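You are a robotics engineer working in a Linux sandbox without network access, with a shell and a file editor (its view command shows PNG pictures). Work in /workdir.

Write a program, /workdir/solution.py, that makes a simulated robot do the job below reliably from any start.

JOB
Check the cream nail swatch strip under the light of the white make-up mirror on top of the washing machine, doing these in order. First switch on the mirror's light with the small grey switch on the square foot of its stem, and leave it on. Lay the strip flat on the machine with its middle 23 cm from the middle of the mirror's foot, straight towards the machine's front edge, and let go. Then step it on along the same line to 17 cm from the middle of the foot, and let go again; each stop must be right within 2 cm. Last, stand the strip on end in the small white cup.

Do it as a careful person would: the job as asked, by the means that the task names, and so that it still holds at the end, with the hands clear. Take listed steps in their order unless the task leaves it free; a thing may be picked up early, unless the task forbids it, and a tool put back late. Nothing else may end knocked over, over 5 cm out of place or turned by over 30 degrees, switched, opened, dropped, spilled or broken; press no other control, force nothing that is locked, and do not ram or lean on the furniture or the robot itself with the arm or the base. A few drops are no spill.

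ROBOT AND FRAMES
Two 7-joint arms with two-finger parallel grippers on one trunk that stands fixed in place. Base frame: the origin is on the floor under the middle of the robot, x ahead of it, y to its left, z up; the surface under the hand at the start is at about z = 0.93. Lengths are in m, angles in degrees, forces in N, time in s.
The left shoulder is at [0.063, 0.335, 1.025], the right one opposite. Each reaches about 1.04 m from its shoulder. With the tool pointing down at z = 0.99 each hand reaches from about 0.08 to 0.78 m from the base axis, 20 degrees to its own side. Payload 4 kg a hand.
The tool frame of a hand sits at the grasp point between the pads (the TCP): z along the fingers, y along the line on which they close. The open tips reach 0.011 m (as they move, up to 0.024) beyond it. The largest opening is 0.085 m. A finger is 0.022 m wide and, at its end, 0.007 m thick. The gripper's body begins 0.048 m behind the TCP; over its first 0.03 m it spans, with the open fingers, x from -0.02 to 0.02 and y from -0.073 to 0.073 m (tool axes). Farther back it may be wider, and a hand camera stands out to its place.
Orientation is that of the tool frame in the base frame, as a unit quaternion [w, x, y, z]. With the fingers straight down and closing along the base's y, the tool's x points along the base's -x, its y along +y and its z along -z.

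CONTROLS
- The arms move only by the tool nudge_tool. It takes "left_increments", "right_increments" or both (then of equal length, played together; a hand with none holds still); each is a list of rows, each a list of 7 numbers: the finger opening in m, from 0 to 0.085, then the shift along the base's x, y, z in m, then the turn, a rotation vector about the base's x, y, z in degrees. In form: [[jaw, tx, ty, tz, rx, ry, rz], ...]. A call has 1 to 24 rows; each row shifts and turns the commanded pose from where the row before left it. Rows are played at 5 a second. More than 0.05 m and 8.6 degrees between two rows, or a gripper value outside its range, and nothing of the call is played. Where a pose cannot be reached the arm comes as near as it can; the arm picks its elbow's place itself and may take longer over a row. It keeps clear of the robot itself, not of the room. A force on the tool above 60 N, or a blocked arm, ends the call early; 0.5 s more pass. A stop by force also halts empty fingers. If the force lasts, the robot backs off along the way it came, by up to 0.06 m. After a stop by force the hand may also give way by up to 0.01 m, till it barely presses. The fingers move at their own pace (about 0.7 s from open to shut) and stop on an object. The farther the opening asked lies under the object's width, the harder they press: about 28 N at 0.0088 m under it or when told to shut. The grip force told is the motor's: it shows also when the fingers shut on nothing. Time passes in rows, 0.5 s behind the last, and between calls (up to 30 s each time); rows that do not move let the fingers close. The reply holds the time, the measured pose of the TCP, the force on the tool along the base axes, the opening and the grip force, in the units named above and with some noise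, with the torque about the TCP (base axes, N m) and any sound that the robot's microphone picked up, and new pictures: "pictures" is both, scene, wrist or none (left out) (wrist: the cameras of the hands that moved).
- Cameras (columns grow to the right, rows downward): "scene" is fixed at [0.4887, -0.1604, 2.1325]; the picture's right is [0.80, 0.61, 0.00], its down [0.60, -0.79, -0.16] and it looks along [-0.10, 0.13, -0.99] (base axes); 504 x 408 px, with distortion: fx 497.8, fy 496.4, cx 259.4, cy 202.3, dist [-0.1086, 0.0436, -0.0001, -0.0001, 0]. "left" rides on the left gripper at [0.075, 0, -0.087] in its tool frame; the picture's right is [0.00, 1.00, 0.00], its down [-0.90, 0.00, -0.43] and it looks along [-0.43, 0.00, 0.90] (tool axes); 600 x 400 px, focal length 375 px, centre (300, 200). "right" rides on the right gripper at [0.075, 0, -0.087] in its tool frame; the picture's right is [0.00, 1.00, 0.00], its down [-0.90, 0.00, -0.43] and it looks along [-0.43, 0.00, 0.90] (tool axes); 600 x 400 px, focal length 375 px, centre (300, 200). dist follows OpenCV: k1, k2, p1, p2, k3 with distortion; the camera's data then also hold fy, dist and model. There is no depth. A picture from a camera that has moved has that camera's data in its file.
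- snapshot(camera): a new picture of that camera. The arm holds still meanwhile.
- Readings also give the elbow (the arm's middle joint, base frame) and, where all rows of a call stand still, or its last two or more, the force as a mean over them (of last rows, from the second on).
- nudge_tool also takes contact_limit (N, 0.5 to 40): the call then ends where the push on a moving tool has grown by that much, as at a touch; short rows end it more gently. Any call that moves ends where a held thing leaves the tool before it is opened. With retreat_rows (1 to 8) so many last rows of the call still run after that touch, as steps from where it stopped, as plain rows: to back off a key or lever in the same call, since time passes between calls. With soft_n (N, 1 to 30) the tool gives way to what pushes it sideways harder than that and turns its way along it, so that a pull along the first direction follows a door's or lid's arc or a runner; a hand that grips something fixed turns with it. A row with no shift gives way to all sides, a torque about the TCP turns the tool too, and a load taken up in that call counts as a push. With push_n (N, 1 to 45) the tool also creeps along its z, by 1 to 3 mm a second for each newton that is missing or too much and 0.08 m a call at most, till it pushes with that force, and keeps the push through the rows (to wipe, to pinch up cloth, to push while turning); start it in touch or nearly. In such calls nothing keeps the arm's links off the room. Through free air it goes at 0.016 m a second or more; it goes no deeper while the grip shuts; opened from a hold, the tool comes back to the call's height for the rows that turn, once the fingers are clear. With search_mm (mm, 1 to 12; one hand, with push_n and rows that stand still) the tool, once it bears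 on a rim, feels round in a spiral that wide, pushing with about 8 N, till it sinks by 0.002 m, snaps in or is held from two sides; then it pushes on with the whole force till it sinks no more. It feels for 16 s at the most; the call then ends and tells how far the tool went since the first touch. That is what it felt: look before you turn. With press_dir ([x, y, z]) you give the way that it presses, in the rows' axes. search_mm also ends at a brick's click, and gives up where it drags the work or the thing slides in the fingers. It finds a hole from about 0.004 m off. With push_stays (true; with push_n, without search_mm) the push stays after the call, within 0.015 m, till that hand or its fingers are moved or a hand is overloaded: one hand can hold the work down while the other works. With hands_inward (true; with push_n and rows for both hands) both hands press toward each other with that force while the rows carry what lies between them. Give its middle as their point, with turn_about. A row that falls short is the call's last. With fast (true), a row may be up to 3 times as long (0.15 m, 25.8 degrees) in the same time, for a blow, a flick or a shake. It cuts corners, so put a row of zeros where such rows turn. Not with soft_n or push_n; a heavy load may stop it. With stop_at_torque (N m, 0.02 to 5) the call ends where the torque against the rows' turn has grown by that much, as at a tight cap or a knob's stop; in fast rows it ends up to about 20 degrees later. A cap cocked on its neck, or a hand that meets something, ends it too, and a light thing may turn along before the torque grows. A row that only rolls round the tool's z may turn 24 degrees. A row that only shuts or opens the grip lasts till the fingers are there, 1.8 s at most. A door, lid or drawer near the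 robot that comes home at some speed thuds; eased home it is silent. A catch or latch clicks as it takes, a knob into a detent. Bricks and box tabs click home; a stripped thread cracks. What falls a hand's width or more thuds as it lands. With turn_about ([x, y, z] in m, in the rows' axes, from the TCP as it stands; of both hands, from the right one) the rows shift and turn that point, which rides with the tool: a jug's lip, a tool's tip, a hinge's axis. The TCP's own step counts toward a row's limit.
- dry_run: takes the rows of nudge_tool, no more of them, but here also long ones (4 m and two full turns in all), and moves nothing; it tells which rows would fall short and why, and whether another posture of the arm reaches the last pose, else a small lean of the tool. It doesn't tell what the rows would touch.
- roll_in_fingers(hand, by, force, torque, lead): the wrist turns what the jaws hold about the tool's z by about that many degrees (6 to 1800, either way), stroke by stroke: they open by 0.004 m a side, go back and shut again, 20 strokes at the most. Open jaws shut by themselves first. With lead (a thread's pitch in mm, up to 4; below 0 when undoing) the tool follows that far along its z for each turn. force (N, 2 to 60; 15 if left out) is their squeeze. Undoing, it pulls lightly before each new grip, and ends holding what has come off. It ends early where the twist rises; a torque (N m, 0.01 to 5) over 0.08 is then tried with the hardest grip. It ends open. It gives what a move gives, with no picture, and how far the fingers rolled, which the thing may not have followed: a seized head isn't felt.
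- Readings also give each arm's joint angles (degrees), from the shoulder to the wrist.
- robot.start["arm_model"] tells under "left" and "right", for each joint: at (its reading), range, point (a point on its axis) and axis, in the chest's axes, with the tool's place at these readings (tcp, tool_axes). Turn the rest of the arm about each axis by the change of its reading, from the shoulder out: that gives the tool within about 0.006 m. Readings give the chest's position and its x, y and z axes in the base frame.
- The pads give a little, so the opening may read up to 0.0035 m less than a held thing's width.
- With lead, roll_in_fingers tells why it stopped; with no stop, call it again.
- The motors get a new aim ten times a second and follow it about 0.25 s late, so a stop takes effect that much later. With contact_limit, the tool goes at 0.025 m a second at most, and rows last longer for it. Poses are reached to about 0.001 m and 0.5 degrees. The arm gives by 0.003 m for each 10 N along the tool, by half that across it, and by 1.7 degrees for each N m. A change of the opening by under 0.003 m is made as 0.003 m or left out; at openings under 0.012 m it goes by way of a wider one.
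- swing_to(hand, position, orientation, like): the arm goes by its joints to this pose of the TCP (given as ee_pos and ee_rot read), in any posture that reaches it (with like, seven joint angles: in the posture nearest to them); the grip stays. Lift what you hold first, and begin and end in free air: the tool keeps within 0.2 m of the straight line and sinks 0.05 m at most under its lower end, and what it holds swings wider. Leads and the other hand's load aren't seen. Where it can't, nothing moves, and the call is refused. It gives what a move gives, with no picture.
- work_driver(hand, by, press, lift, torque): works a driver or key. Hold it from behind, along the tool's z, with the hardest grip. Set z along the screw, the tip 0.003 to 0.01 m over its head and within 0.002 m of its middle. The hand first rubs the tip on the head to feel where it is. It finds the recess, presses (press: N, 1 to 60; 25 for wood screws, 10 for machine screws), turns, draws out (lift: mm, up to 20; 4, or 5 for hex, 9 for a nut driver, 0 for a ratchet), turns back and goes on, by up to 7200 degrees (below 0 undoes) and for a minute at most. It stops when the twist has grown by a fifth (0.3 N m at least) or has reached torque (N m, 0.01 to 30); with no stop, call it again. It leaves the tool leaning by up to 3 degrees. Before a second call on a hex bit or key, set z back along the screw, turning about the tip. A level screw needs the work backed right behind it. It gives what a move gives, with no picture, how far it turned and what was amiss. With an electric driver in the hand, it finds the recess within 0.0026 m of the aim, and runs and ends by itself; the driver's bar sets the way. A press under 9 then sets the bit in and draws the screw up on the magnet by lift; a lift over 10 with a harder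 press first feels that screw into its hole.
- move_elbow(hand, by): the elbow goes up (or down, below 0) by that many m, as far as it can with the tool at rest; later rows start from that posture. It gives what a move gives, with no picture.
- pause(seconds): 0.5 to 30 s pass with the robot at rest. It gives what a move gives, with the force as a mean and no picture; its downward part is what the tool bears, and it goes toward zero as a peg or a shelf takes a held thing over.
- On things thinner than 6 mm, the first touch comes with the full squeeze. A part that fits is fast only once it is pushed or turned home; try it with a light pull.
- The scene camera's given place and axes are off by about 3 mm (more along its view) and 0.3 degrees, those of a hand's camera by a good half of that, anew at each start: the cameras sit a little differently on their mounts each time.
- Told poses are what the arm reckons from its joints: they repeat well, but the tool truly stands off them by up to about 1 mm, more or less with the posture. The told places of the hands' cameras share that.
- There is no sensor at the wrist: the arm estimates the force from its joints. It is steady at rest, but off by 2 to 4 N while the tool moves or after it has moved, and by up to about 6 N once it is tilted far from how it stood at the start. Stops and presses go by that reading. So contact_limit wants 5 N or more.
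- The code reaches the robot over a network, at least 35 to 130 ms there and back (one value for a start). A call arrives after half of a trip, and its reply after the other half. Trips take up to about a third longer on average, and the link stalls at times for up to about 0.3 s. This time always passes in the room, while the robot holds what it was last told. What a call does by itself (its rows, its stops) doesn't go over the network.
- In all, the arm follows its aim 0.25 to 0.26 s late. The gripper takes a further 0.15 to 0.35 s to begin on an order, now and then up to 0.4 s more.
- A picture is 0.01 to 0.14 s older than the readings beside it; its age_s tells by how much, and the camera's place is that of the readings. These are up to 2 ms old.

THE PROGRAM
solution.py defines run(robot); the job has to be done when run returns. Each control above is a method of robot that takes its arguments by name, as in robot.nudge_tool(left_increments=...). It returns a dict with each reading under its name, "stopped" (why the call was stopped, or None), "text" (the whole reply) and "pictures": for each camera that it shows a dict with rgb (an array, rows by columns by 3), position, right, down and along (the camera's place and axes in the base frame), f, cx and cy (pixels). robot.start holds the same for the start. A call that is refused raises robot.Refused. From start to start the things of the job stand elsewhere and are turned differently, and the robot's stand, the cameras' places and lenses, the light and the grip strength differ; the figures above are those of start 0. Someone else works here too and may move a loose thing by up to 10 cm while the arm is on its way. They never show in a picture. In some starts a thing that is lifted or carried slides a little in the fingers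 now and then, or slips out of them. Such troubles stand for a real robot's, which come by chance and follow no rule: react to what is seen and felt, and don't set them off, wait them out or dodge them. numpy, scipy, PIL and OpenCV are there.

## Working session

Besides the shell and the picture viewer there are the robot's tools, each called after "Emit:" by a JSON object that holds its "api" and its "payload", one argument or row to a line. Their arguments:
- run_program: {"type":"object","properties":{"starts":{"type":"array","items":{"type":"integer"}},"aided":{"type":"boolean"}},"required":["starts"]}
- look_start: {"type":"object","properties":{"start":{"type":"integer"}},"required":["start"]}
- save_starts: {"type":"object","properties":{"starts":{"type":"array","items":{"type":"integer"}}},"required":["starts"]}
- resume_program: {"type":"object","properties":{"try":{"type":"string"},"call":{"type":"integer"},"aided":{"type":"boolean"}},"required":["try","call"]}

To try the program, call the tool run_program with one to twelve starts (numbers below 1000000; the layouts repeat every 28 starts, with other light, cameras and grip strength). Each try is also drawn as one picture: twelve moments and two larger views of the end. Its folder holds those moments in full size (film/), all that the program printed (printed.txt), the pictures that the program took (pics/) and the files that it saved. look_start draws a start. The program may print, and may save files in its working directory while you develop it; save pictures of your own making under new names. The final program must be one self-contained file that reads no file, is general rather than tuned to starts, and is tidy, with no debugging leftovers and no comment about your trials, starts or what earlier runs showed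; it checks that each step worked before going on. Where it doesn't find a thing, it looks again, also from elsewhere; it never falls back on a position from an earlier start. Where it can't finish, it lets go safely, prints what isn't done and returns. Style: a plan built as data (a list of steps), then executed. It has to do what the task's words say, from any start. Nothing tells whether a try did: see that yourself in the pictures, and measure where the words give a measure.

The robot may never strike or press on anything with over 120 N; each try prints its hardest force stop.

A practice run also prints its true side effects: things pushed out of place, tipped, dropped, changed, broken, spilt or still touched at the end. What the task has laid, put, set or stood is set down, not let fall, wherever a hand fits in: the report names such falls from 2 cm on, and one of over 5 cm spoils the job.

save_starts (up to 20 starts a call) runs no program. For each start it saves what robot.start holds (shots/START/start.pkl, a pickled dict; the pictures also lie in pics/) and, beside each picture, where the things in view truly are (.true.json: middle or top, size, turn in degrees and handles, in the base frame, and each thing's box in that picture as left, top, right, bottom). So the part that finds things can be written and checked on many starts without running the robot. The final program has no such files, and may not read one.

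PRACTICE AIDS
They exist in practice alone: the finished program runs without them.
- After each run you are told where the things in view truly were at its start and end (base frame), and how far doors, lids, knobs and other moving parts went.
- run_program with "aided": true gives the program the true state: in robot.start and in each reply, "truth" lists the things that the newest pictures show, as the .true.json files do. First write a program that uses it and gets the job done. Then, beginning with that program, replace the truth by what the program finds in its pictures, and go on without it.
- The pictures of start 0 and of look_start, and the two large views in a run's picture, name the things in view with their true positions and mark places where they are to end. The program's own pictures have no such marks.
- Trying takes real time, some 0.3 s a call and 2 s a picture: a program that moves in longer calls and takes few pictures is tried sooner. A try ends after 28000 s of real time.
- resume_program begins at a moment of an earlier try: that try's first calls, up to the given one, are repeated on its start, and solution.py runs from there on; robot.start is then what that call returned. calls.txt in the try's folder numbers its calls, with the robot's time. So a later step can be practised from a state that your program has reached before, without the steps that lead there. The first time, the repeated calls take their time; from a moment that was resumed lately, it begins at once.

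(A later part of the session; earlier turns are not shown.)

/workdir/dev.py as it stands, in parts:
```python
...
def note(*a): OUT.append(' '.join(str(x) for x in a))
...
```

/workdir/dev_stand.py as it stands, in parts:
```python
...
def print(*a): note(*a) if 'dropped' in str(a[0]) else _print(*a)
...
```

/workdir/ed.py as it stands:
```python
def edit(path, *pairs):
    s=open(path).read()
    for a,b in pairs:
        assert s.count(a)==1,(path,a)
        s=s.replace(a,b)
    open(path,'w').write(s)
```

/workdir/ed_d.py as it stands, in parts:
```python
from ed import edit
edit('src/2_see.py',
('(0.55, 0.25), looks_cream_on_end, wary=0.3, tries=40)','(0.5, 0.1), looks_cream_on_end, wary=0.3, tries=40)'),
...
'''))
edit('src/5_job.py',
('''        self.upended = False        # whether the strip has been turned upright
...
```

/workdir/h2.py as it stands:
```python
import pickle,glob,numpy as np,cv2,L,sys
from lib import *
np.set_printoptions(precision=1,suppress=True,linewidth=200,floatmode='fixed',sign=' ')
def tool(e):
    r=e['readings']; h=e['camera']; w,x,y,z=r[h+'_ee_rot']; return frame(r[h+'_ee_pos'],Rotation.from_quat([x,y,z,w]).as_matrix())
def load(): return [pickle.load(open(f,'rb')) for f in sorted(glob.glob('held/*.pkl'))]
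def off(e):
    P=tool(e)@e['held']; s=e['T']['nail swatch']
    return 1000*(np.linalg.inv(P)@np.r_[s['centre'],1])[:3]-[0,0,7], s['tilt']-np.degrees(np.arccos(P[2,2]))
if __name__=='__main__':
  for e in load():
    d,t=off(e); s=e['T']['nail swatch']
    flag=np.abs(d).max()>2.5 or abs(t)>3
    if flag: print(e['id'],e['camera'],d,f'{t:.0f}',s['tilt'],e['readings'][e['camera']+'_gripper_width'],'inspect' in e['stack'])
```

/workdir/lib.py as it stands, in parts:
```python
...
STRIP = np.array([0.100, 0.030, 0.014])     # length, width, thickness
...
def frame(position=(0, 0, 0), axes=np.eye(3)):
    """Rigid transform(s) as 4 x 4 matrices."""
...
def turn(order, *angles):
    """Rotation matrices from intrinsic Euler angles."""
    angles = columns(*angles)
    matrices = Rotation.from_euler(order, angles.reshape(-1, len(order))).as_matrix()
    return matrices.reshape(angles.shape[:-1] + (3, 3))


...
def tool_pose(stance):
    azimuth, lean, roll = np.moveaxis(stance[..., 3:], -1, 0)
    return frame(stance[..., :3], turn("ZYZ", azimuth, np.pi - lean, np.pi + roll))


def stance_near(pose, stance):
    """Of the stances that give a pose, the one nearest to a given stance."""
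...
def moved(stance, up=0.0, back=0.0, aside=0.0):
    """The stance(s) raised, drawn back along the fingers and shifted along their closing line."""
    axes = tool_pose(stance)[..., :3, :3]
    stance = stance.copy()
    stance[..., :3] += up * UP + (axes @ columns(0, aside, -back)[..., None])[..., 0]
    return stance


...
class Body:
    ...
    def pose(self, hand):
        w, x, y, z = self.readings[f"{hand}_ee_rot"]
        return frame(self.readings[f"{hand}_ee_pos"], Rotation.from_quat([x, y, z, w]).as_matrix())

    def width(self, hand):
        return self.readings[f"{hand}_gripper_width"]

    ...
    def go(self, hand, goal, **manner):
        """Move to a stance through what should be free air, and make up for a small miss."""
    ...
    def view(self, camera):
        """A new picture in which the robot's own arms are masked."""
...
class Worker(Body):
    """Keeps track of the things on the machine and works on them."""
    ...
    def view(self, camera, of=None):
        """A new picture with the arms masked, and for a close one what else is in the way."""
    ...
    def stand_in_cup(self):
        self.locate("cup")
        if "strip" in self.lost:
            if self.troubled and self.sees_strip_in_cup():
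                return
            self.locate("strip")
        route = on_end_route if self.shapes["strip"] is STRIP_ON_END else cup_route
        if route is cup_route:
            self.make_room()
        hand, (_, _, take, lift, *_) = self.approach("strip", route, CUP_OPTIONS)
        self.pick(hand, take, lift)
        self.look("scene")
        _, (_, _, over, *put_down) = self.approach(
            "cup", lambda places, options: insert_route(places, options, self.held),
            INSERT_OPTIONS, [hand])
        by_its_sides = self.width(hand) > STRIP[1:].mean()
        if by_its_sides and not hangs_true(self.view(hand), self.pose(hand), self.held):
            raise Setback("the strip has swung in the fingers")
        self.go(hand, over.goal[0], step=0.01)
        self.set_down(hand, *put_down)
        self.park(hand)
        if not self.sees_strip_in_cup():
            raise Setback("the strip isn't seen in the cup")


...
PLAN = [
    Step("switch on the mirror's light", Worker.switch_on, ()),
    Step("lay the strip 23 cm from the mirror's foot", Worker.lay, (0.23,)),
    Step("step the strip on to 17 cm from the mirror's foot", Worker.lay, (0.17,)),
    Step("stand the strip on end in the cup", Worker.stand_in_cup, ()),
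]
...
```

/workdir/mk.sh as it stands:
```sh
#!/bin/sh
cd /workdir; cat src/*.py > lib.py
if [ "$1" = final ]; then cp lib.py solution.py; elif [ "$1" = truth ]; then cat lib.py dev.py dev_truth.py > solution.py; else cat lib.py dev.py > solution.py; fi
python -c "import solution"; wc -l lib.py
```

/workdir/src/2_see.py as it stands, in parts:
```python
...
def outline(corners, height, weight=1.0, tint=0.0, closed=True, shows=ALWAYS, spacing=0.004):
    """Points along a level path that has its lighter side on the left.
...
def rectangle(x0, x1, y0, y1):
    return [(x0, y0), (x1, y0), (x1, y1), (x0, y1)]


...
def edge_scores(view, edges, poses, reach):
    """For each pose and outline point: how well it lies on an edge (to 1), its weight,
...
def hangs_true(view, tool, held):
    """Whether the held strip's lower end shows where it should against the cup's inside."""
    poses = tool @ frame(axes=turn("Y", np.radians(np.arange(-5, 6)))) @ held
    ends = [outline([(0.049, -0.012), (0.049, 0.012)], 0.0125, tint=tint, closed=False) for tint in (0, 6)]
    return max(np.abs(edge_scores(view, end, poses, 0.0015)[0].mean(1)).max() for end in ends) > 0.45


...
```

View /workdir/m1.png

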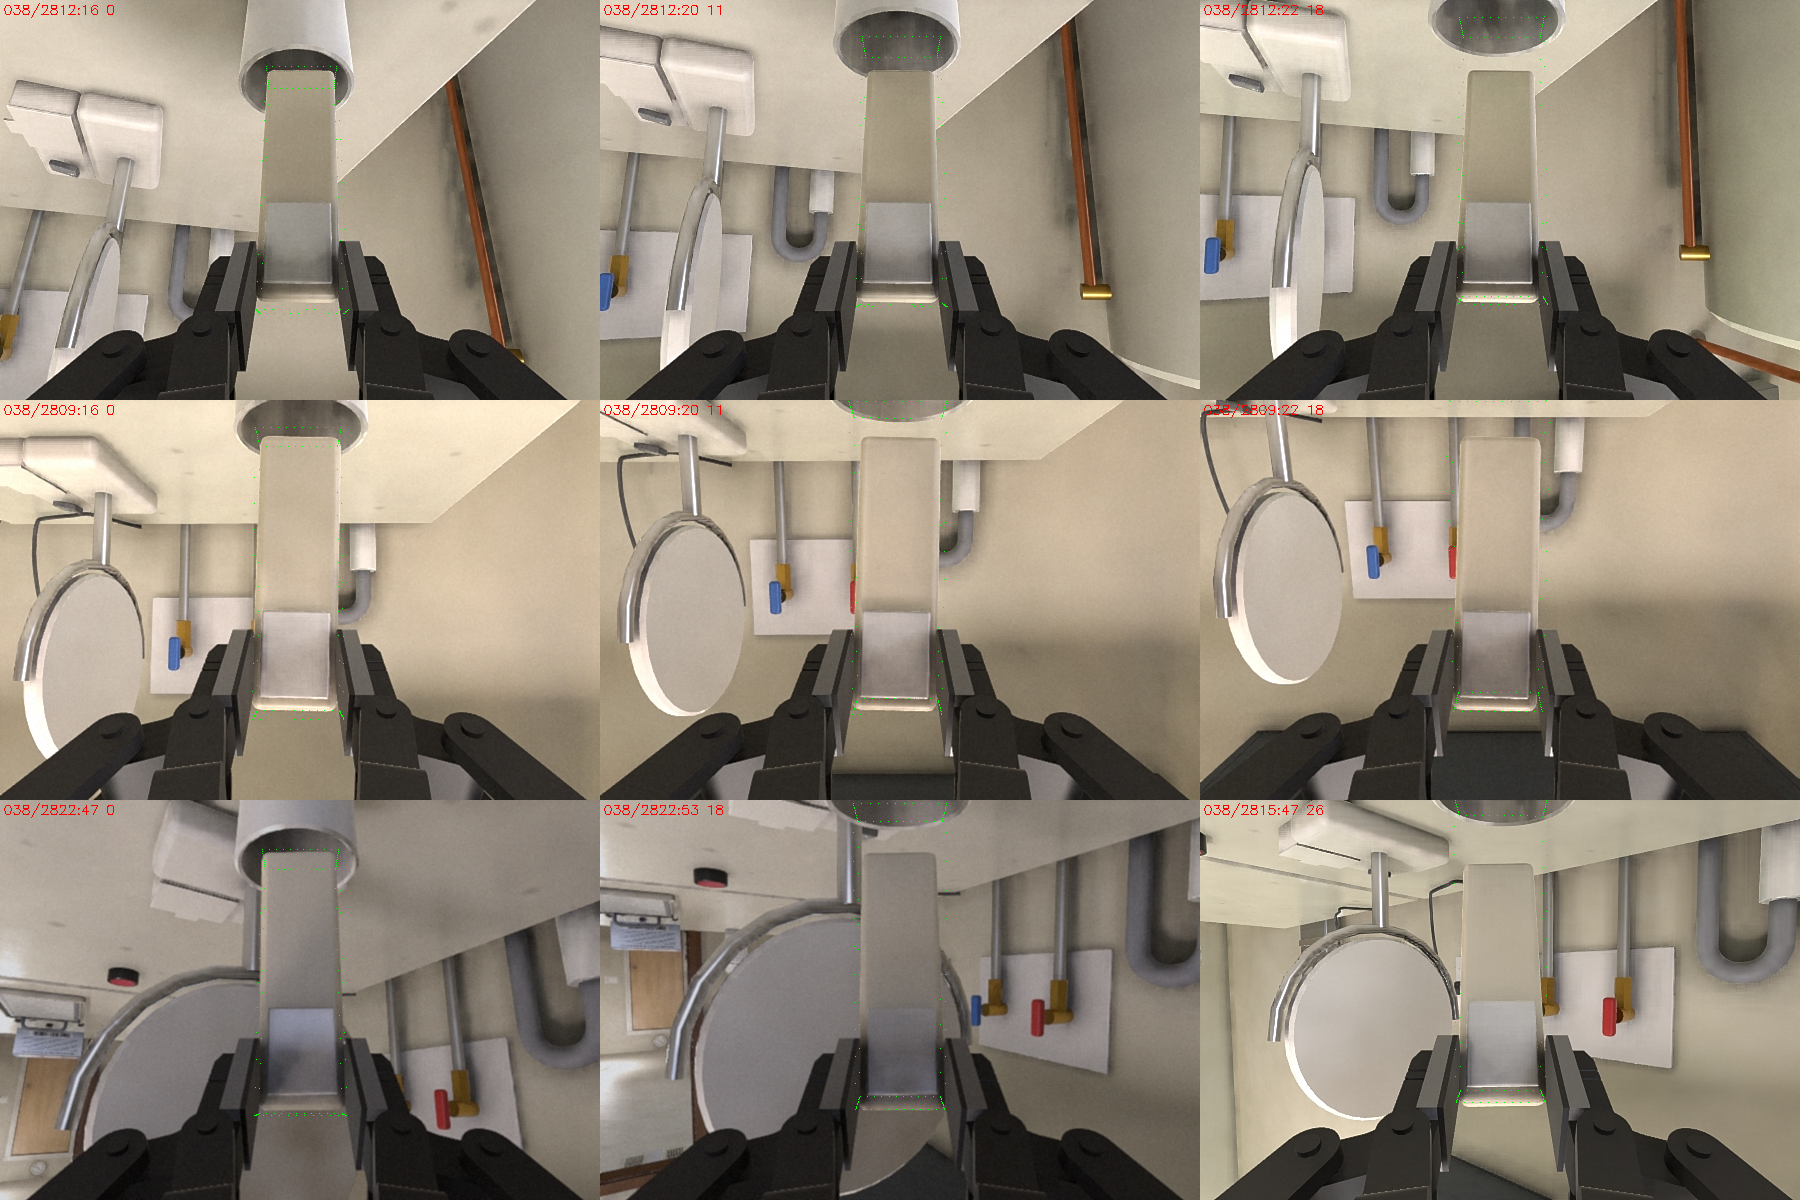

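```bash
cd /workdir; export OMP_NUM_THREADS=1; cat > h11.py <<'E'
from h2 import *
def contrast(view,t,held,reach,L_=0.043,tint=3,degs=np.arange(-5,6)):
    poses = t @ frame(axes=turn("Y", np.radians(degs))) @ held
    c=[(L_, -0.015), (0.049, -0.015), (0.049, 0.015), (L_, 0.015)]
    s=[edge_scores(view,outline(c[k:k+2],0.0125,tint=tint,closed=False,spacing=.002),poses,reach)[0].mean(1) for k in range(3)]
    return np.array(s)
if __name__=='__main__':
  for e in load():
    if not e['id'].startswith('038') or 'inspect' in e['stack']: continue
    v=L.view(e); d,t=off(e); o=[]
    for reach in (.002,.003):
      for tint in (0,3):
        c=contrast(v,tool(e),e['held'],reach,tint=tint); o.append([c.min(0).max(), c.mean(0).max(), np.minimum(c[1],(c[0]+c[2])/2).max()])
    print(e['id'],f'{t:3.0f}', *(np.array(o)*10))
E
python h11.py | sort -k2,2n
```

```text
038/2819:57 -27 [ 1.9  5.0  3.3] [ 1.4  4.7  2.8] [-0.3  4.4  2.7] [ 0.7  4.7  2.8]
038/2819:55 -19 [ 5.8  6.4  6.3] [ 6.5  6.7  6.6] [ 5.0  6.4  6.1] [ 4.2  6.0  5.4]
038/2819:53 -12 [-4.6  1.0 -1.3] [-3.8  1.6 -0.1] [-6.3  0.0 -3.6] [-6.7  0.2 -3.3]
038/2819:51  -8 [-5.5  0.2 -1.7] [-0.9  2.6  1.5] [-6.8  0.8 -2.2] [-1.8  3.2  0.8]
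038/2819:49  -1 [ 3.6  7.4  6.4] [ 8.9  9.3  9.2] [ 7.0  8.5  8.1] [ 9.1  9.3  9.3]
038/2801:16   0 [-6.3  3.8  1.1] [ 6.9  8.5  8.1] [ 0.4  5.6  4.0] [ 7.1  8.6  8.2]
038/2804:16  -0 [ 7.8  8.6  8.6] [ 8.5  8.9  8.9] [ 9.1  9.2  9.1] [ 9.3  9.3  9.3]
038/2806:33  -0 [ 8.4  8.9  8.8] [ 8.6  8.9  8.8] [ 8.8  9.0  8.9] [ 8.9  9.1  9.0]
038/2809:16  -0 [ 7.5  8.0  7.6] [ 8.5  8.6  8.5] [ 4.9  6.4  5.2] [ 7.8  8.3  7.9]
038/2812:16  -0 [ 9.1  9.3  9.2] [ 9.3  9.4  9.4] [ 9.1  9.2  9.2] [ 9.3  9.4  9.3]
038/2815:39  -0 [ 8.8  9.1  9.1] [ 8.9  9.2  9.2] [ 8.9  9.2  8.9] [ 9.1  9.2  9.1]
038/2822:47   0 [ 2.2  6.8  5.9] [ 7.3  8.6  8.4] [ 5.4  7.9  7.4] [ 7.4  8.6  8.4]
038/2801:18   7 [-6.2  1.9 -0.8] [-6.0  3.0  0.2] [-7.1  1.8 -1.5] [-4.3  2.7 -0.4]
038/2804:18   7 [ 6.5  7.2  6.7] [ 6.6  8.1  7.6] [ 6.2  7.5  7.0] [ 8.2  8.5  8.2]
038/2806:35   7 [ 6.9  7.7  7.0] [ 7.1  8.2  7.8] [ 7.6  8.5  8.4] [ 8.4  8.8  8.7]
038/2809:18   7 [-1.3  2.6  2.6] [ 0.3  2.8  2.0] [ 1.9  2.6  2.0] [ 2.4  2.8  2.6]
038/2812:18   7 [ 3.1  5.2  3.6] [ 3.7  5.9  4.5] [-0.2  3.8  1.4] [ 3.9  6.6  5.3]
038/2815:41   7 [ 8.7  9.0  8.9] [ 8.9  9.1  9.1] [ 8.8  9.1  9.0] [ 9.0  9.2  9.2]
038/2822:49   7 [-4.8  3.0  0.3] [-4.4  3.8  1.3] [-2.8  3.6  1.1] [-5.2  3.9  1.5]
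038/2801:20  11 [-4.9  1.4  0.2] [-4.7  1.5  0.7] [-5.1  1.0 -0.8] [-6.6  0.6 -1.6]
038/2804:20  11 [-6.2 -1.9 -4.9] [-7.2 -2.9 -6.6] [-7.4 -2.7 -6.4] [-8.3 -3.3 -7.9]
038/2806:37  11 [-3.5  2.1 -0.7] [-3.1  2.3 -0.5] [-3.9  1.4 -0.9] [-2.0  3.1  0.4]
038/2809:20  11 [-3.0  2.3 -0.7] [-3.7  1.9 -1.4] [-1.0  2.9 -0.0] [-2.0  2.6 -0.6]
038/2812:20  11 [-6.5 -0.1 -3.1] [-7.7 -0.3 -3.0] [-7.8 -0.2 -3.8] [-8.0 -0.5 -4.0]
038/2815:43  11 [ 4.3  4.7  4.3] [ 3.5  4.6  4.3] [ 5.1  6.8  6.2] [ 3.2  6.1  4.8]
038/2822:51  11 [-2.4 -0.2 -1.6] [-5.1 -0.3 -2.6] [-4.6 -1.2 -4.3] [-6.5 -1.1 -4.5]
038/2806:39  17 [-2.4  2.4  1.3] [-5.1  0.4 -1.4] [ 1.4  3.7  2.4] [-6.1  0.2 -1.9]
038/2804:22  18 [-1.4  3.0  1.8] [-2.0  1.5 -0.5] [-1.3  2.6  0.3] [-2.1  1.5 -1.5]
038/2809:22  18 [-4.2  0.8 -0.2] [-5.6  0.3 -0.4] [-3.7 -0.2 -1.5] [-5.5  0.8 -0.2]
038/2812:22  18 [-4.1 -0.5 -4.1] [-6.5 -0.2 -3.9] [-6.7 -1.2 -5.5] [-7.7  0.1 -3.6]
038/2815:45  18 [-3.6  2.6  0.9] [-4.8 -0.6 -4.1] [-4.7  2.2 -0.1] [-5.3 -1.3 -5.3]
038/2822:53  18 [ 0.0  2.6  2.4] [-1.7  3.0  2.1] [-1.4  2.2  1.1] [-2.1  1.3  0.9]
038/2804:24  26 [-1.1  2.4  2.0] [-4.5  0.8 -0.6] [-0.1  3.1  2.6] [-5.1  1.2 -0.8]
038/2806:41  26 [-3.4  4.4  2.2] [-4.7  3.7  1.2] [-2.9  4.6  2.4] [-5.1  2.5 -0.7]
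038/2809:24  26 [-7.5 -5.0 -7.4] [-7.3 -0.4 -0.7] [-8.1 -4.3 -6.5] [-8.8 -0.9 -1.5]
038/2812:24  26 [-2.9  1.2  0.0] [-3.7  0.1 -3.5] [-3.6  0.6 -3.1] [-4.5  0.1 -4.2]
038/2815:47  26 [-0.8  3.5  1.0] [-0.4  2.7 -0.2] [-1.1  3.0 -0.1] [-0.6  2.7 -0.5]
038/2822:55  26 [ 0.4  2.8  0.8] [ 0.6  4.2  0.6] [ 1.6  3.8  1.6] [ 0.7  4.4  0.9]
```

```bash
cd /workdir; export OMP_NUM_THREADS=1; python - <<'E'
from ed import edit
edit('src/2_see.py',('''    ends = [outline([(0.049, -0.012), (0.049, 0.012)], 0.0125, tint=tint, closed=False) for tint in (0, 6)]
    return max(np.abs(edge_scores(view, end, poses, 0.0015)[0].mean(1)).max() for end in ends) > 0.45
''','''    corners = rectangle(0.043, 0.049, -0.015, 0.015)
    sides = [outline(corners[k:k + 2], 0.0125, tint=3, closed=False, spacing=0.002) for k in range(3)]
    return np.mean([edge_scores(view, side, poses, 0.003)[0].mean(1) for side in sides], 0).max() > 0.68
'''))
edit('src/5_job.py',('''        by_its_sides = self.width(hand) > STRIP[1:].mean()
        if by_its_sides and not hangs_true(self.view(hand), self.pose(hand), self.held):
''','''        # After many setbacks poor light is likelier than yet another swing, and touch has to do.
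        watchful = self.width(hand) > STRIP[1:].mean() and self.setbacks < 5
        if watchful and not hangs_true(self.view(hand), self.pose(hand), self.held):
'''))
E
./mk.sh; cp final_v5.py solution.py; awk 'length>106' lib.py; cat p3.py; cat p9.py; cat dev_stand.py dev_slip.py
```

```text
1343 lib.py
import sys,pickle,time,json
from lib import *
from multiprocessing import Pool
np.set_printoptions(precision=2,suppress=True,linewidth=200)
def world(s):
    T={}
    for c in ['scene','left','right']:
        for t in json.load(open(f'shots/{s}/pics/000_{c}.true.json'))['things']: T[t['name']]=t
    P=dict(machine=np.r_[np.array(T['washer top']['top'][:2])-[.323,0],0],mirror=np.r_[np.array(T['mirror light switch']['pivot'][:2])-[.037,-.033],0])
    for k,n in (('strip','nail swatch'),('cup','rinsing cup'),('pot','gel polish pot')):
        if n in T: P[k]=np.r_[T[n]['centre'][:2],0]
    return P
class R: pass
def worker(s):
    r=R(); r.start=pickle.load(open(f'shots/{s}/start.pkl','rb')); w=Worker(r); w.places=world(s)
    for h in HANDS:
        w.readings[h+'_joint angles']=np.degrees(PARKED); w.stances[h]=stance_near(w.arms[h].forward(PARKED[None])[0][0],np.zeros(6))
    return w
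def cost(w,route,opts,**k):
    c=w.choose(route,opts,**k)
    if c is None: return None
    return f"{c[0][0]} {w.costs(c[0],route({**w.places,**k},c[1]),np.zeros(1))[0]:.2f} {c[1][0]}"
def job(s):
    w=worker(s); m=w.places['mirror']; t=time.time(); line=f'{s:2d}'
    for n,route,o,k in(('press',press_route,PRESS_OPTIONS,{}),('lay',lay_route,LAY_OPTIONS,dict(stop=m-[.23,0,0])),('step',lay_route,LAY_OPTIONS,dict(strip=m-[.23,0,0],stop=m-[.17,0,0])),('cup',cup_route,CUP_OPTIONS,dict(strip=m-[.17,0,0]))):
        line+=f' | {n} {cost(w,route,o,**k)}'
    return line+f' {time.time()-t:.0f}s'
if __name__=='__main__':
    with Pool(2) as p:
        for l in p.imap(job,[int(x) for x in sys.argv[1:]] or range(28)): print(' '.join(l.split()),flush=True)
from p3 import *
import os
def footprint(name,p):
    if name=='strip': return carried(standing(p),grid(np.linspace(-.05,.05,11),np.linspace(-.015,.015,4),[.007]))
    return carried(standing(p),np.vstack([ring({'cup':.03,'pot':.022}[name],.007),[[0,0,.007]]]))
def free(P,name,p):
    pts=footprint(name,p)[None]
    x,y=p[:2]-P['machine'][:2]
    if x<0.01 or x>.58 or abs(y)>.29: return False
    for n,s in solids_at(P):
        if n not in('machine',name) and gaps(s,pts,0)[0]<0.004: return False
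    if name!='strip' and np.linalg.norm(footprint('strip',P['strip'])[:,:2]-p[:2],axis=1).min()<.034: return False
    return True
def shove(P,name,rng):
    for _ in range(200):
        p=P[name]+np.r_[rng.uniform(.03,.1)*heading(rng.uniform(0,7)),0]
        if free(P,name,p): P[name]=p; return
def freed(w,log):
    for _ in range(3):
        if w.choose(roomy_pick_route,PICK_OPTIONS) or not w.choose(drag_route,DRAG_OPTIONS): return
        w.places['strip']=w.places['strip']+way_out(w.places); log.append('drag')
def job(a):
    s,seed=a; rng=np.random.default_rng([s,seed]); w=worker(s); P=w.places; log=[]; t=time.time()
    for n,e in(('mirror',.0015),('strip',.0015),('cup',.003),('pot',.003),('machine',.003)):
        if n in P: P[n]=P[n]+np.r_[rng.normal(0,e,2),rng.normal(0,.005)]
    what=['none','strip0','strip1','strip2','cup'][seed%5]
    bad=None
    if not w.choose(press_route,PRESS_OPTIONS): bad='press'
    for i,d in enumerate((.23,.17)):
        if bad: break
        if what==f'strip{i}': shove(P,'strip',rng)
        stop=np.r_[carried(standing(P['mirror']),FOOT_MIDDLE[None])[0,:2]-d*heading(P['machine'][2]),P['machine'][2]]
        freed(w,log); P['stop']=stop
        if not w.choose(lay_route,LAY_OPTIONS): bad=f'lay{d}'
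        else: P['strip']=stop+np.r_[rng.normal(0,.002,2),0]
    if not bad:
        if what=='strip2': shove(P,'strip',rng)
        if what=='cup': shove(P,'cup',rng)
        if not w.choose(cup_route,CUP_OPTIONS):
            freed(w,log); log.append('room')
            if not any(w.choose(cup_route,CUP_OPTIONS,strip=p) and w.choose(lay_route,LAY_OPTIONS,stop=p) for p in roomy_places(P)): bad='cup'
    return s,seed,what,bad,log,dict(P),time.time()-t
if __name__=='__main__':
    seeds=range(int(sys.argv[1]),int(sys.argv[2])); out=[]
    with Pool(2) as p:
        for r in p.imap(job,[(s,k) for k in seeds for s in range(28)]):
            out.append(r)
            if r[3] or r[4]: print(*r[:5],{k:v[:2].round(3).tolist() for k,v in r[5].items() if k in('mirror','strip','cup','pot')} if r[3] else '',flush=True)
    pickle.dump(out,open(f'p9_{sys.argv[1]}.pkl','wb')); print(len(out),'cases',sum(bool(r[3]) for r in out),'bad',np.mean([r[6] for r in out]))


# ---- development only: leave the strip standing on end beside the cup, as a slip can
STOOD = {'n': 0}
_inspect = Worker.inspect
def inspect(self, hand, name):
    v = _inspect(self, hand, name)
    if name == 'cup' and self.held is not None and STOOD['n'] < 1:
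        STOOD['n'] += 1
        s = self.stances[hand]; at = carried(self.pose(hand) @ self.held, STRIP[None] * [0, 0, .5])[0]
        m = self.places['machine']; at[0] = max(at[0], m[0] + 0.02); at[1] = np.clip(at[1], m[1] - .3, m[1] + .295)
        rng = np.random.default_rng(int(abs(at[0]) * 1e6))
        put = upright_in(at, self.held[None], s[3:4] + rng.uniform(-.15, .15), s[5:6])[0]
        self.go(hand, moved(put, 0.08)); self.move(hand, moved(put, -CUP_FLOOR - 0.003), step=0.004, touch=7)
        self.grip(hand, 0.046); self.go(hand, moved(self.stances[hand], 0.08), step=0.01); self.grip(hand, SHUT)
        self.call("snapshot", camera="scene"); note('DROP 0 0 0')
        raise Setback('dropped')
    return v
Worker.inspect = inspect
_print = print
def print(*a): note(*a) if 'dropped' in str(a[0]) else _print(*a)
PLAN[1:3] = [PLAN[2]]


# ---- development only: let the strip fall on the way to the cup
DROPS = {'n': 0}
_move = Body.move
def move(self, hand, goal, bend=(0, 0, 0), step=0.035, touch=None, press=None):
    stack = [f.name for f in traceback.extract_stack()]
    if self.held is not None and 'survey' in stack and 'stand_in_cup' in stack and 'shift_strip' not in stack and DROPS['n'] < 2 and goal[2] - self.stances[hand][2] > 0.1:
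        DROPS['n'] += 1
        rng = np.random.default_rng(int(abs(goal[0]) * 1e6))
        stances = path(self.stances[hand], goal, np.array(bend), step, 0.12)
        k = int(np.argmax(stances[:, 2] > stances[0, 2] + rng.uniform(0.02, 0.075))) + 1
        k = min(k, 24); poses = tool_pose(stances[:k + 1]); steps = difference(poses[:-1], poses[1:])
        rows = columns(0.0, *steps.T[:3], *np.degrees(steps.T[3:])); rows[-2:, 0] = 0.036
        self.call("nudge_tool", **{f"{hand}_increments": rows.tolist()})
        self.call("nudge_tool", **{f"{hand}_increments": [[0.036] + [0] * 6] * 2})
        self.stances[hand] = stance_near(self.pose(hand), stances[k])
        self.call("nudge_tool", **{f"{hand}_increments": [[0.036, 0, 0, 0.02, 0, 0, 0]] * 2 + [[0, 0, 0, 0, 0, 0, 0]] * 2})
        self.stances[hand] = stance_near(self.pose(hand), stances[k])
        self.call("snapshot", camera="scene")
        note('DROP', k, len(stances), round(stances[k, 2] - stances[0, 2] + LIFT, 3))
        return "dropped"
    return _move(self, hand, goal, bend, step, touch, press)
Body.move = move
ATTEMPTS = 12
_print = print
def print(*a): note(*a) if 'dropped' in str(a[0]) else _print(*a)
```

```bash
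cd /workdir; export OMP_NUM_THREADS=1; python p3.py | awk -F'|' '{print substr($1,1,3), $5}' ; python p9.py 4 5
```

```text
0   cup l 1.42 [ 0. 0.84 -0.04 0. 0.35 3.14 -0.06] 14s
1   cup r 1.35 [ 0. 0.84 -0.04 0. 1.4 3.14 0.06] 14s
2   cup None 17s
3   cup r 1.17 [ 0. 0.84 -0.04 0. 1.4 3.14 -0.06] 13s
4   cup l 1.27 [ 0. 0.84 -0.04 0. -0.7 -3.14 -0.06] 12s
5   cup r 1.45 [ 0. 0.84 -0.04 0. 1.75 3.14 -0.06] 15s
6   cup l 1.52 [ 0. 0.84 -0.04 0. 0. 3.14 -0.06] 12s
7   cup l 1.32 [ 0. 0.84 -0.04 0. -1.4 -3.14 0.06] 13s
8   cup r 1.27 [ 0. 0.7 -0.04 0. 1.05 3.14 -0.06] 17s
9   cup r 1.36 [ 0. 0.84 -0.04 0. 1.4 3.14 -0.06] 14s
10   cup l 1.22 [ 0. 0.84 -0.04 0. -0.7 -3.14 -0.06] 14s
11   cup l 1.43 [ 0. 0.84 -0.04 0. -0.7 -3.14 -0.06] 14s
12   cup l 1.48 [ 0. 0.84 -0.04 0. 0.35 3.14 -0.06] 14s
13   cup l 1.50 [ 0. 0.84 -0.04 0. 0.35 3.14 -0.06] 20s
14   cup l 1.52 [ 0. 0.84 -0.04 0. -0.35 -3.14 -0.06] 13s
15   cup l 1.32 [ 0. 0.84 -0.04 0. -0.7 -3.14 -0.06] 14s
16   cup l 1.38 [ 0. 0.84 -0.04 0. -0.7 -3.14 -0.06] 14s
17   cup r 1.20 [ 0. 0.52 -0.04 0. 2.09 3.14 -0.06] 18s
18   cup l 1.18 [ 0. 0.52 -0.04 0. -2.09 -3.14 0.06] 18s
19   cup r 1.25 [ 0. 0.84 -0.04 0. 1.4 3.14 -0.06] 14s
20   cup l 1.50 [ 0. 0.84 -0.04 0. 0.35 3.14 -0.06] 13s
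21   cup None 22s
22   cup l 1.28 [ 0. 0.52 -0.04 0. -1.05 -3.14 -0.06] 12s
23   cup l 1.29 [ 0. 0.84 -0.04 0. -1.75 -3.14 0.06] 13s
24   cup r 1.39 [ 0. 0.84 -0.04 0. 1.75 3.14 -0.06] 14s
25   cup r 1.26 [ 0. 0.84 -0.04 0. 1.05 3.14 -0.06] 13s
26   cup r 1.20 [ 0. 0.84 -0.04 0. 1.4 3.14 -0.06] 13s
27   cup r 1.20 [ 0. 0.84 -0.04 0. 1.4 3.14 -0.06] 14s
8 4 cup None ['drag', 'room'] 
13 4 cup None ['drag'] 
28 cases 0 bad 17.681481727531978
```

```bash
cd /workdir; export OMP_NUM_THREADS=1; md5sum solution.py final_v5.py; grep -n "watchful\|0.68" lib.py; mkdir -p /tmp/v5 && cp final_v5.py /tmp/v5/lib.py && cp p3.py /tmp/v5/ && ln -sfn /workdir/shots /tmp/v5/shots && cd /tmp/v5 && python p3.py 2 21 17 18 22 8 | awk -F'|' '{print substr($1,1,3), $5}'
```

```text
017989f2777224e55b386b964ce48b22  solution.py
017989f2777224e55b386b964ce48b22  final_v5.py
440:    return np.mean([edge_scores(view, side, poses, 0.003)[0].mean(1) for side in sides], 0).max() > 0.68
564:                block(-1.0, 0.7, 0.68, 1.0, -1.0, 1.2, 0.01, 0.06)],      # heater and side wall
1300:        watchful = self.width(hand) > STRIP[1:].mean() and self.setbacks < 5
1301:        if watchful and not hangs_true(self.view(hand), self.pose(hand), self.held):
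2   cup None 18s
21   cup None 22s
17   cup r 0.84 [ 0. 0.52 -0.04 0. 2.09 3.14 -0.06] 18s
18   cup l 0.81 [ 0. 0.52 -0.04 0. -2.09 -3.14 0.06] 18s
22   cup l 0.92 [ 0. 0.52 -0.04 0. -1.05 -3.14 -0.06] 13s
8   cup r 0.91 [ 0. 0.7 -0.04 0. 1.4 3.14 -0.06] 18s
```

```bash
cd /workdir; export OMP_NUM_THREADS=1; cat > dev_swing.py <<'E'


# ---- development only: the strip really droops by 20 degrees against what is believed
SW = {'n': 0}
_pick = Worker.pick
def pick(self, hand, take, lift):
    _pick(self, hand, take, lift)
    stack = [f.name for f in traceback.extract_stack()]
    if 'shift_strip' not in stack and SW['n'] < 1:
        SW['n'] += 1
        p = np.radians(min(20, np.degrees(self.taken_at[4]) - 20))
        self.go(hand, moved(self.stances[hand], 0.03))
        self.held = frame((0, 0, .012), turn("Y", p)) @ frame((0, 0, -.012)) @ self.held
        pose = tool_pose(self.taken_at) @ frame((0, 0, .012), turn("Y", -p)) @ frame((0, 0, -.012))
        self.taken_at = stance_near(pose, self.taken_at); note('SWUNG', np.degrees(p), self.taken_at)
Worker.pick = pick
PLAN[:] = [PLAN[2], PLAN[3]]
E
cat lib.py dev.py dev_swing.py > solution.py; python -c "import solution"
```

```text
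(no output)
```

Emit:
{"api": "run_program", "payload": {
  "starts": [2800,2803,2807,2810,2813],
  "aided": true
}}

```text
start 2800: the program ran to its end; ended at 187 s after 76 calls; force stops 0; side effects: none; picture: runs/039_start2800/film.png
truly, at the start (base frame, m): mirror light switch middle [0.7, -0.114, 0.958], turned to -0.0 degrees (shut 0.0, open 24.0); nail swatch middle [0.368, -0.072, 0.937], turned 90.0 degrees; washer top top [0.625, -0.025, 0.93], turned -90.0 degrees; rinsing cup middle [0.507, 0.134, 0.968], turned 37.0 degrees; make-up mirror head middle [0.663, -0.055, 1.13], turned to 0.0 degrees (shut 0.0, open 60.0); washer power button middle [0.294, -0.205, 0.84], slid to -0.0 (shut 0.0, open 0.002); gel polish pot middle [0.57, -0.283, 0.939], turned 0.0 degrees; washer soap drawer middle [0.377, 0.191, 0.85], slid to 0.0 (shut 0.0, open 0.2); washer program dial middle [0.286, -0.02, 0.856], turned to -0.0 degrees (shut 0.0, open 315.0); washer start button middle [0.294, -0.31, 0.84], slid to -0.0 (shut 0.0, open 0.002); make-up mirror lid middle [0.633, -0.117, 0.956], turned to -0.0 degrees (shut 0.0, open 92.0); make-up mirror middle [0.663, -0.081, 1.03], turned 0.0 degrees
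truly, at the end (base frame, m): mirror light switch middle [0.7, -0.114, 0.958], turned to -0.0 degrees (shut 0.0, open 24.0); nail swatch middle [0.504, 0.135, 0.989], turned -130.0 degrees; washer top top [0.625, -0.025, 0.93], turned -90.0 degrees; rinsing cup middle [0.507, 0.134, 0.968], turned 37.0 degrees; lint screen middle [0.45, -0.54, 0.954], turned 0.0 degrees; dryer water tank middle [0.368, -0.482, 0.848], slid to 0.0 (shut 0.0, open 0.2); gel polish pot middle [0.57, -0.283, 0.939], turned 0.0 degrees; lint ball middle [0.42, -0.7, 0.935], turned 150.0 degrees; washer soap drawer middle [0.377, 0.191, 0.85], slid to 0.0 (shut 0.0, open 0.2); lint ball middle [0.39, -0.74, 0.935], turned 0.0 degrees; water heater dial middle [0.435, 0.748, 0.96], turned to 90.0 degrees (shut 0.0, open 180.0); dryer program dial middle [0.286, -0.695, 0.856], turned to -0.0 degrees (shut 0.0, open 315.0); lint ball middle [0.52, -0.73, 0.935], turned 100.0 degrees; lint ball middle [0.45, -0.78, 0.935], turned 50.0 degrees
truly, parts that move: mirror light switch turns from 0 (shut) to 24 (open) degrees: -0 at the start, -0 to -0 on the way, -0 at the end; make-up mirror head turns from 0 (shut) to 60 (open) degrees: 0 at the start, 0 to 0 on the way, 0 at the end; washer power button slides from 0 (shut) to 2 (open) mm: -0 at the start, -0 to -0 on the way, -0 at the end; washer soap drawer slides from 0 (shut) to 200 (open) mm: 0 at the start, 0 to 0 on the way, 0 at the end; washer program dial turns from 0 (shut) to 315 (open) degrees: -0 at the start, -0 to -0 on the way, -0 at the end; washer start button slides from 0 (shut) to 2 (open) mm: -0 at the start, -0 to -0 on the way, -0 at the end; make-up mirror lid turns from 0 (shut) to 92 (open) degrees: -0 at the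 start, -0 to -0 on the way, -0 at the end; water heater dial turns from 0 (shut) to 180 (open) degrees: 90 at the start, 90 to 90 on the way, 90 at the end
SB stand the strip on end in the cup: the strip has swung in the fingers

start 2803: the program ran to its end; ended at 215 s after 85 calls; force stops 0; side effects: none; picture: runs/039_start2803/film.png
truly, at the start (base frame, m): mirror light switch middle [0.94, -0.098, 0.958], turned to -0.0 degrees (shut 0.0, open 24.0); nail swatch middle [0.549, -0.33, 0.937], turned 90.0 degrees; washer top top [0.725, -0.025, 0.93], turned -90.0 degrees; rinsing cup middle [0.453, 0.216, 0.968], turned -112.0 degrees; washer power button middle [0.394, -0.205, 0.84], slid to -0.0 (shut 0.0, open 0.002); washer soap drawer middle [0.477, 0.191, 0.85], slid to 0.0 (shut 0.0, open 0.2); washer program dial middle [0.386, -0.02, 0.856], turned to -0.0 degrees (shut 0.0, open 315.0); washer start button middle [0.394, -0.31, 0.84], slid to -0.0 (shut 0.0, open 0.002); gel polish pot middle [0.67, -0.208, 0.939], turned 0.0 degrees
truly, at the end (base frame, m): mirror light switch middle [0.94, -0.098, 0.958], turned to -0.0 degrees (shut 0.0, open 24.0); nail swatch middle [0.453, 0.215, 0.989], turned -10.0 degrees; washer top top [0.725, -0.025, 0.93], turned -90.0 degrees; rinsing cup middle [0.453, 0.216, 0.968], turned -112.0 degrees; lint screen middle [0.55, -0.54, 0.954], turned 0.0 degrees; washer start button middle [0.394, -0.31, 0.84], slid to -0.0 (shut 0.0, open 0.002); dryer water tank middle [0.468, -0.482, 0.848], slid to 0.0 (shut 0.0, open 0.2); washer power button middle [0.394, -0.205, 0.84], slid to -0.0 (shut 0.0, open 0.002); washer soap drawer middle [0.477, 0.191, 0.85], slid to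 0.0 (shut 0.0, open 0.2); dryer program dial middle [0.386, -0.695, 0.856], turned to -0.0 degrees (shut 0.0, open 315.0); water heater dial middle [0.535, 0.748, 0.96], turned to 90.0 degrees (shut 0.0, open 180.0)
truly, parts that move: mirror light switch turns from 0 (shut) to 24 (open) degrees: -0 at the start, -0 to -0 on the way, -0 at the end; washer power button slides from 0 (shut) to 2 (open) mm: -0 at the start, -0 to -0 on the way, -0 at the end; washer soap drawer slides from 0 (shut) to 200 (open) mm: 0 at the start, 0 to 0 on the way, 0 at the end; washer program dial turns from 0 (shut) to 315 (open) degrees: -0 at the start, -0 to -0 on the way, -0 at the end; washer start button slides from 0 (shut) to 2 (open) mm: -0 at the start, -0 to -0 on the way, -0 at the end; water heater dial turns from 0 (shut) to 180 (open) degrees: 90 at the start, 90 to 90 on the way, 90 at the end; dryer water tank slides from 0 (shut) to 200 (open) mm: 0 at the start, 0 to 0 on the way, 0 at the end; make-up mirror lid turns from 0 (shut) to 92 (open) degrees: -0 at the start, -0 to -0 on the way, -0 at the end
SB stand the strip on end in the cup: the strip has swung in the fingers

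start 2807: the program ran to its end; ended at 207 s after 84 calls; force stops 0; side effects: none; picture: runs/039_start2807/film.png
truly, at the start (base frame, m): mirror light switch middle [0.909, 0.003, 0.958], turned to -0.0 degrees (shut 0.0, open 24.0); nail swatch middle [0.479, -0.243, 0.937], turned 90.0 degrees; washer top top [0.675, 0.025, 0.93], turned -90.0 degrees; rinsing cup middle [0.489, 0.308, 0.968], turned -94.0 degrees; washer power button middle [0.344, -0.155, 0.84], slid to -0.0 (shut 0.0, open 0.002); washer program dial middle [0.336, 0.03, 0.856], turned to -0.0 degrees (shut 0.0, open 315.0); washer soap drawer middle [0.427, 0.241, 0.85], slid to 0.0 (shut 0.0, open 0.2); washer start button middle [0.344, -0.26, 0.84], slid to -0.0 (shut 0.0, open 0.002); gel polish pot middle [0.671, -0.26, 0.939], turned 0.0 degrees
truly, at the end (base frame, m): mirror light switch middle [0.909, 0.003, 0.958], turned to -0.0 degrees (shut 0.0, open 24.0); nail swatch middle [0.487, 0.305, 0.989], turned -30.0 degrees; washer top top [0.675, 0.025, 0.93], turned -90.0 degrees; rinsing cup middle [0.489, 0.308, 0.968], turned -94.0 degrees; lint screen middle [0.5, -0.49, 0.954], turned 0.0 degrees; dryer water tank middle [0.418, -0.432, 0.848], slid to 0.0 (shut 0.0, open 0.2); lint ball middle [0.47, -0.65, 0.935], turned 150.0 degrees; washer soap drawer middle [0.427, 0.241, 0.85], slid to 0.0 (shut 0.0, open 0.2); dryer program dial middle [0.336, -0.645, 0.856], turned to -0.0 degrees (shut 0.0, open 315.0); gel polish pot middle [0.671, -0.26, 0.939], turned 0.0 degrees
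truly, parts that move: mirror light switch turns from 0 (shut) to 24 (open) degrees: -0 at the start, -0 to -0 on the way, -0 at the end; washer power button slides from 0 (shut) to 2 (open) mm: -0 at the start, -0 to -0 on the way, -0 at the end; washer program dial turns from 0 (shut) to 315 (open) degrees: -0 at the start, -0 to -0 on the way, -0 at the end; washer soap drawer slides from 0 (shut) to 200 (open) mm: 0 at the start, 0 to 0 on the way, 0 at the end; washer start button slides from 0 (shut) to 2 (open) mm: -0 at the start, -0 to -0 on the way, -0 at the end; dryer water tank slides from 0 (shut) to 200 (open) mm: 0 at the start, 0 to 0 on the way, 0 at the end; dryer program dial turns from 0 (shut) to 315 (open) degrees: -0 at the start, -0 to -0 on the way, -0 at the end; make-up mirror lid turns from 0 (shut) to 92 (open) degrees: -0 at the start, -0 to -0 on the way, -0 at the end
SB stand the strip on end in the cup: the strip has swung in the fingers

start 2810: the program ran to its end; ended at 184 s after 74 calls; force stops 0; side effects: none; picture: runs/039_start2810/film.png
truly, at the start (base frame, m): mirror light switch middle [0.891, -0.113, 0.958], turned to -0.0 degrees (shut 0.0, open 24.0); nail swatch middle [0.526, -0.194, 0.937], turned 90.0 degrees; washer top top [0.725, -0.025, 0.93], turned -90.0 degrees; rinsing cup middle [0.779, 0.148, 0.968], turned 166.0 degrees; washer power button middle [0.394, -0.205, 0.84], slid to -0.0 (shut 0.0, open 0.002); washer program dial middle [0.386, -0.02, 0.856], turned to -0.0 degrees (shut 0.0, open 315.0); washer soap drawer middle [0.477, 0.191, 0.85], slid to 0.0 (shut 0.0, open 0.2); washer start button middle [0.394, -0.31, 0.84], slid to -0.0 (shut 0.0, open 0.002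)
truly, at the end (base frame, m): mirror light switch middle [0.891, -0.113, 0.958], turned to -0.0 degrees (shut 0.0, open 24.0); nail swatch middle [0.777, 0.149, 0.989], turned -130.0 degrees; washer top top [0.725, -0.025, 0.93], turned -90.0 degrees; rinsing cup middle [0.779, 0.148, 0.968], turned 166.0 degrees; lint screen middle [0.55, -0.54, 0.954], turned 0.0 degrees; washer start button middle [0.394, -0.31, 0.84], slid to -0.0 (shut 0.0, open 0.002); dryer water tank middle [0.468, -0.482, 0.848], slid to 0.0 (shut 0.0, open 0.2); washer power button middle [0.394, -0.205, 0.84], slid to -0.0 (shut 0.0, open 0.002); lint ball middle [0.52, -0.7, 0.935], turned 150.0 degrees; washer soap drawer middle [0.477, 0.191, 0.85], slid to 0.0 (shut 0.0, open 0.2); dryer program dial middle [0.386, -0.695, 0.856], turned to -0.0 degrees (shut 0.0, open 315.0); lint ball middle [0.49, -0.74, 0.935], turned 0.0 degrees; water heater dial middle [0.535, 0.748, 0.96], turned to 90.0 degrees (shut 0.0, open 180.0)
truly, parts that move: mirror light switch turns from 0 (shut) to 24 (open) degrees: -0 at the start, -0 to -0 on the way, -0 at the end; washer power button slides from 0 (shut) to 2 (open) mm: -0 at the start, -0 to -0 on the way, -0 at the end; washer program dial turns from 0 (shut) to 315 (open) degrees: -0 at the start, -0 to -0 on the way, -0 at the end; washer soap drawer slides from 0 (shut) to 200 (open) mm: 0 at the start, 0 to 0 on the way, 0 at the end; washer start button slides from 0 (shut) to 2 (open) mm: -0 at the start, -0 to -0 on the way, -0 at the end; water heater dial turns from 0 (shut) to 180 (open) degrees: 90 at the start, 90 to 90 on the way, 90 at the end; dryer water tank slides from 0 (shut) to 200 (open) mm: 0 at the start, 0 to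 0 on the way, 0 at the end; dryer program dial turns from 0 (shut) to 315 (open) degrees: -0 at the start, -0 to -0 on the way, -0 at the end
SB stand the strip on end in the cup: the strip has swung in the fingers

start 2813: the program ran to its end; ended at 237 s after 99 calls; force stops 0; side effects: none; picture: runs/039_start2813/film.png
truly, at the start (base frame, m): mirror light switch middle [0.684, -0.096, 0.958], turned to -0.0 degrees (shut 0.0, open 24.0); nail swatch middle [0.633, -0.155, 0.937], turned 90.0 degrees; washer top top [0.675, -0.025, 0.93], turned -90.0 degrees; rinsing cup middle [0.436, 0.208, 0.968], turned 159.0 degrees; make-up mirror head middle [0.647, -0.037, 1.13], turned to 0.0 degrees (shut 0.0, open 60.0); washer power button middle [0.344, -0.205, 0.84], slid to -0.0 (shut 0.0, open 0.002); washer soap drawer middle [0.427, 0.191, 0.85], slid to 0.0 (shut 0.0, open 0.2); washer program dial middle [0.336, -0.02, 0.856], turned to -0.0 degrees (shut 0.0, open 315.0); make-up mirror lid middle [0.617, -0.099, 0.956], turned to -0.0 degrees (shut 0.0, open 92.0); washer start button middle [0.344, -0.31, 0.84], slid to -0.0 (shut 0.0, open 0.002); make-up mirror middle [0.647, -0.063, 1.03], turned 0.0 degrees
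truly, at the end (base frame, m): mirror light switch middle [0.684, -0.096, 0.958], turned to -0.0 degrees (shut 0.0, open 24.0); nail swatch middle [0.438, 0.206, 0.989], turned -70.0 degrees; washer top top [0.675, -0.025, 0.93], turned -90.0 degrees; rinsing cup middle [0.436, 0.208, 0.968], turned 159.0 degrees; lint screen middle [0.5, -0.54, 0.954], turned 0.0 degrees; dryer water tank middle [0.418, -0.482, 0.848], slid to 0.0 (shut 0.0, open 0.2); washer soap drawer middle [0.427, 0.191, 0.85], slid to 0.0 (shut 0.0, open 0.2); dryer program dial middle [0.336, -0.695, 0.856], turned to -0.0 degrees (shut 0.0, open 315.0); water heater dial middle [0.485, 0.748, 0.96], turned to 90.0 degrees (shut 0.0, open 180.0)
truly, parts that move: mirror light switch turns from 0 (shut) to 24 (open) degrees: -0 at the start, -0 to -0 on the way, -0 at the end; make-up mirror head turns from 0 (shut) to 60 (open) degrees: 0 at the start, 0 to 0 on the way, 0 at the end; washer power button slides from 0 (shut) to 2 (open) mm: -0 at the start, -0 to -0 on the way, -0 at the end; washer soap drawer slides from 0 (shut) to 200 (open) mm: 0 at the start, 0 to 0 on the way, 0 at the end; washer program dial turns from 0 (shut) to 315 (open) degrees: -0 at the start, -0 to -0 on the way, -0 at the end; make-up mirror lid turns from 0 (shut) to 92 (open) degrees: -0 at the start, -0 to -0 on the way, -0 at the end; washer start button slides from 0 (shut) to 2 (open) mm: -0 at the start, -0 to -0 on the way, -0 at the end; water heater dial turns from 0 (shut) to 180 (open) degrees: 90 at the start, 90 to 90 on the way, 90 at the end
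SB stand the strip on end in the cup: the strip has swung in the fingers
```

```bash
cd /workdir; cat lib.py dev.py dev_stand.py > solution.py; python -c "import solution"
```

```text
(no output)
```

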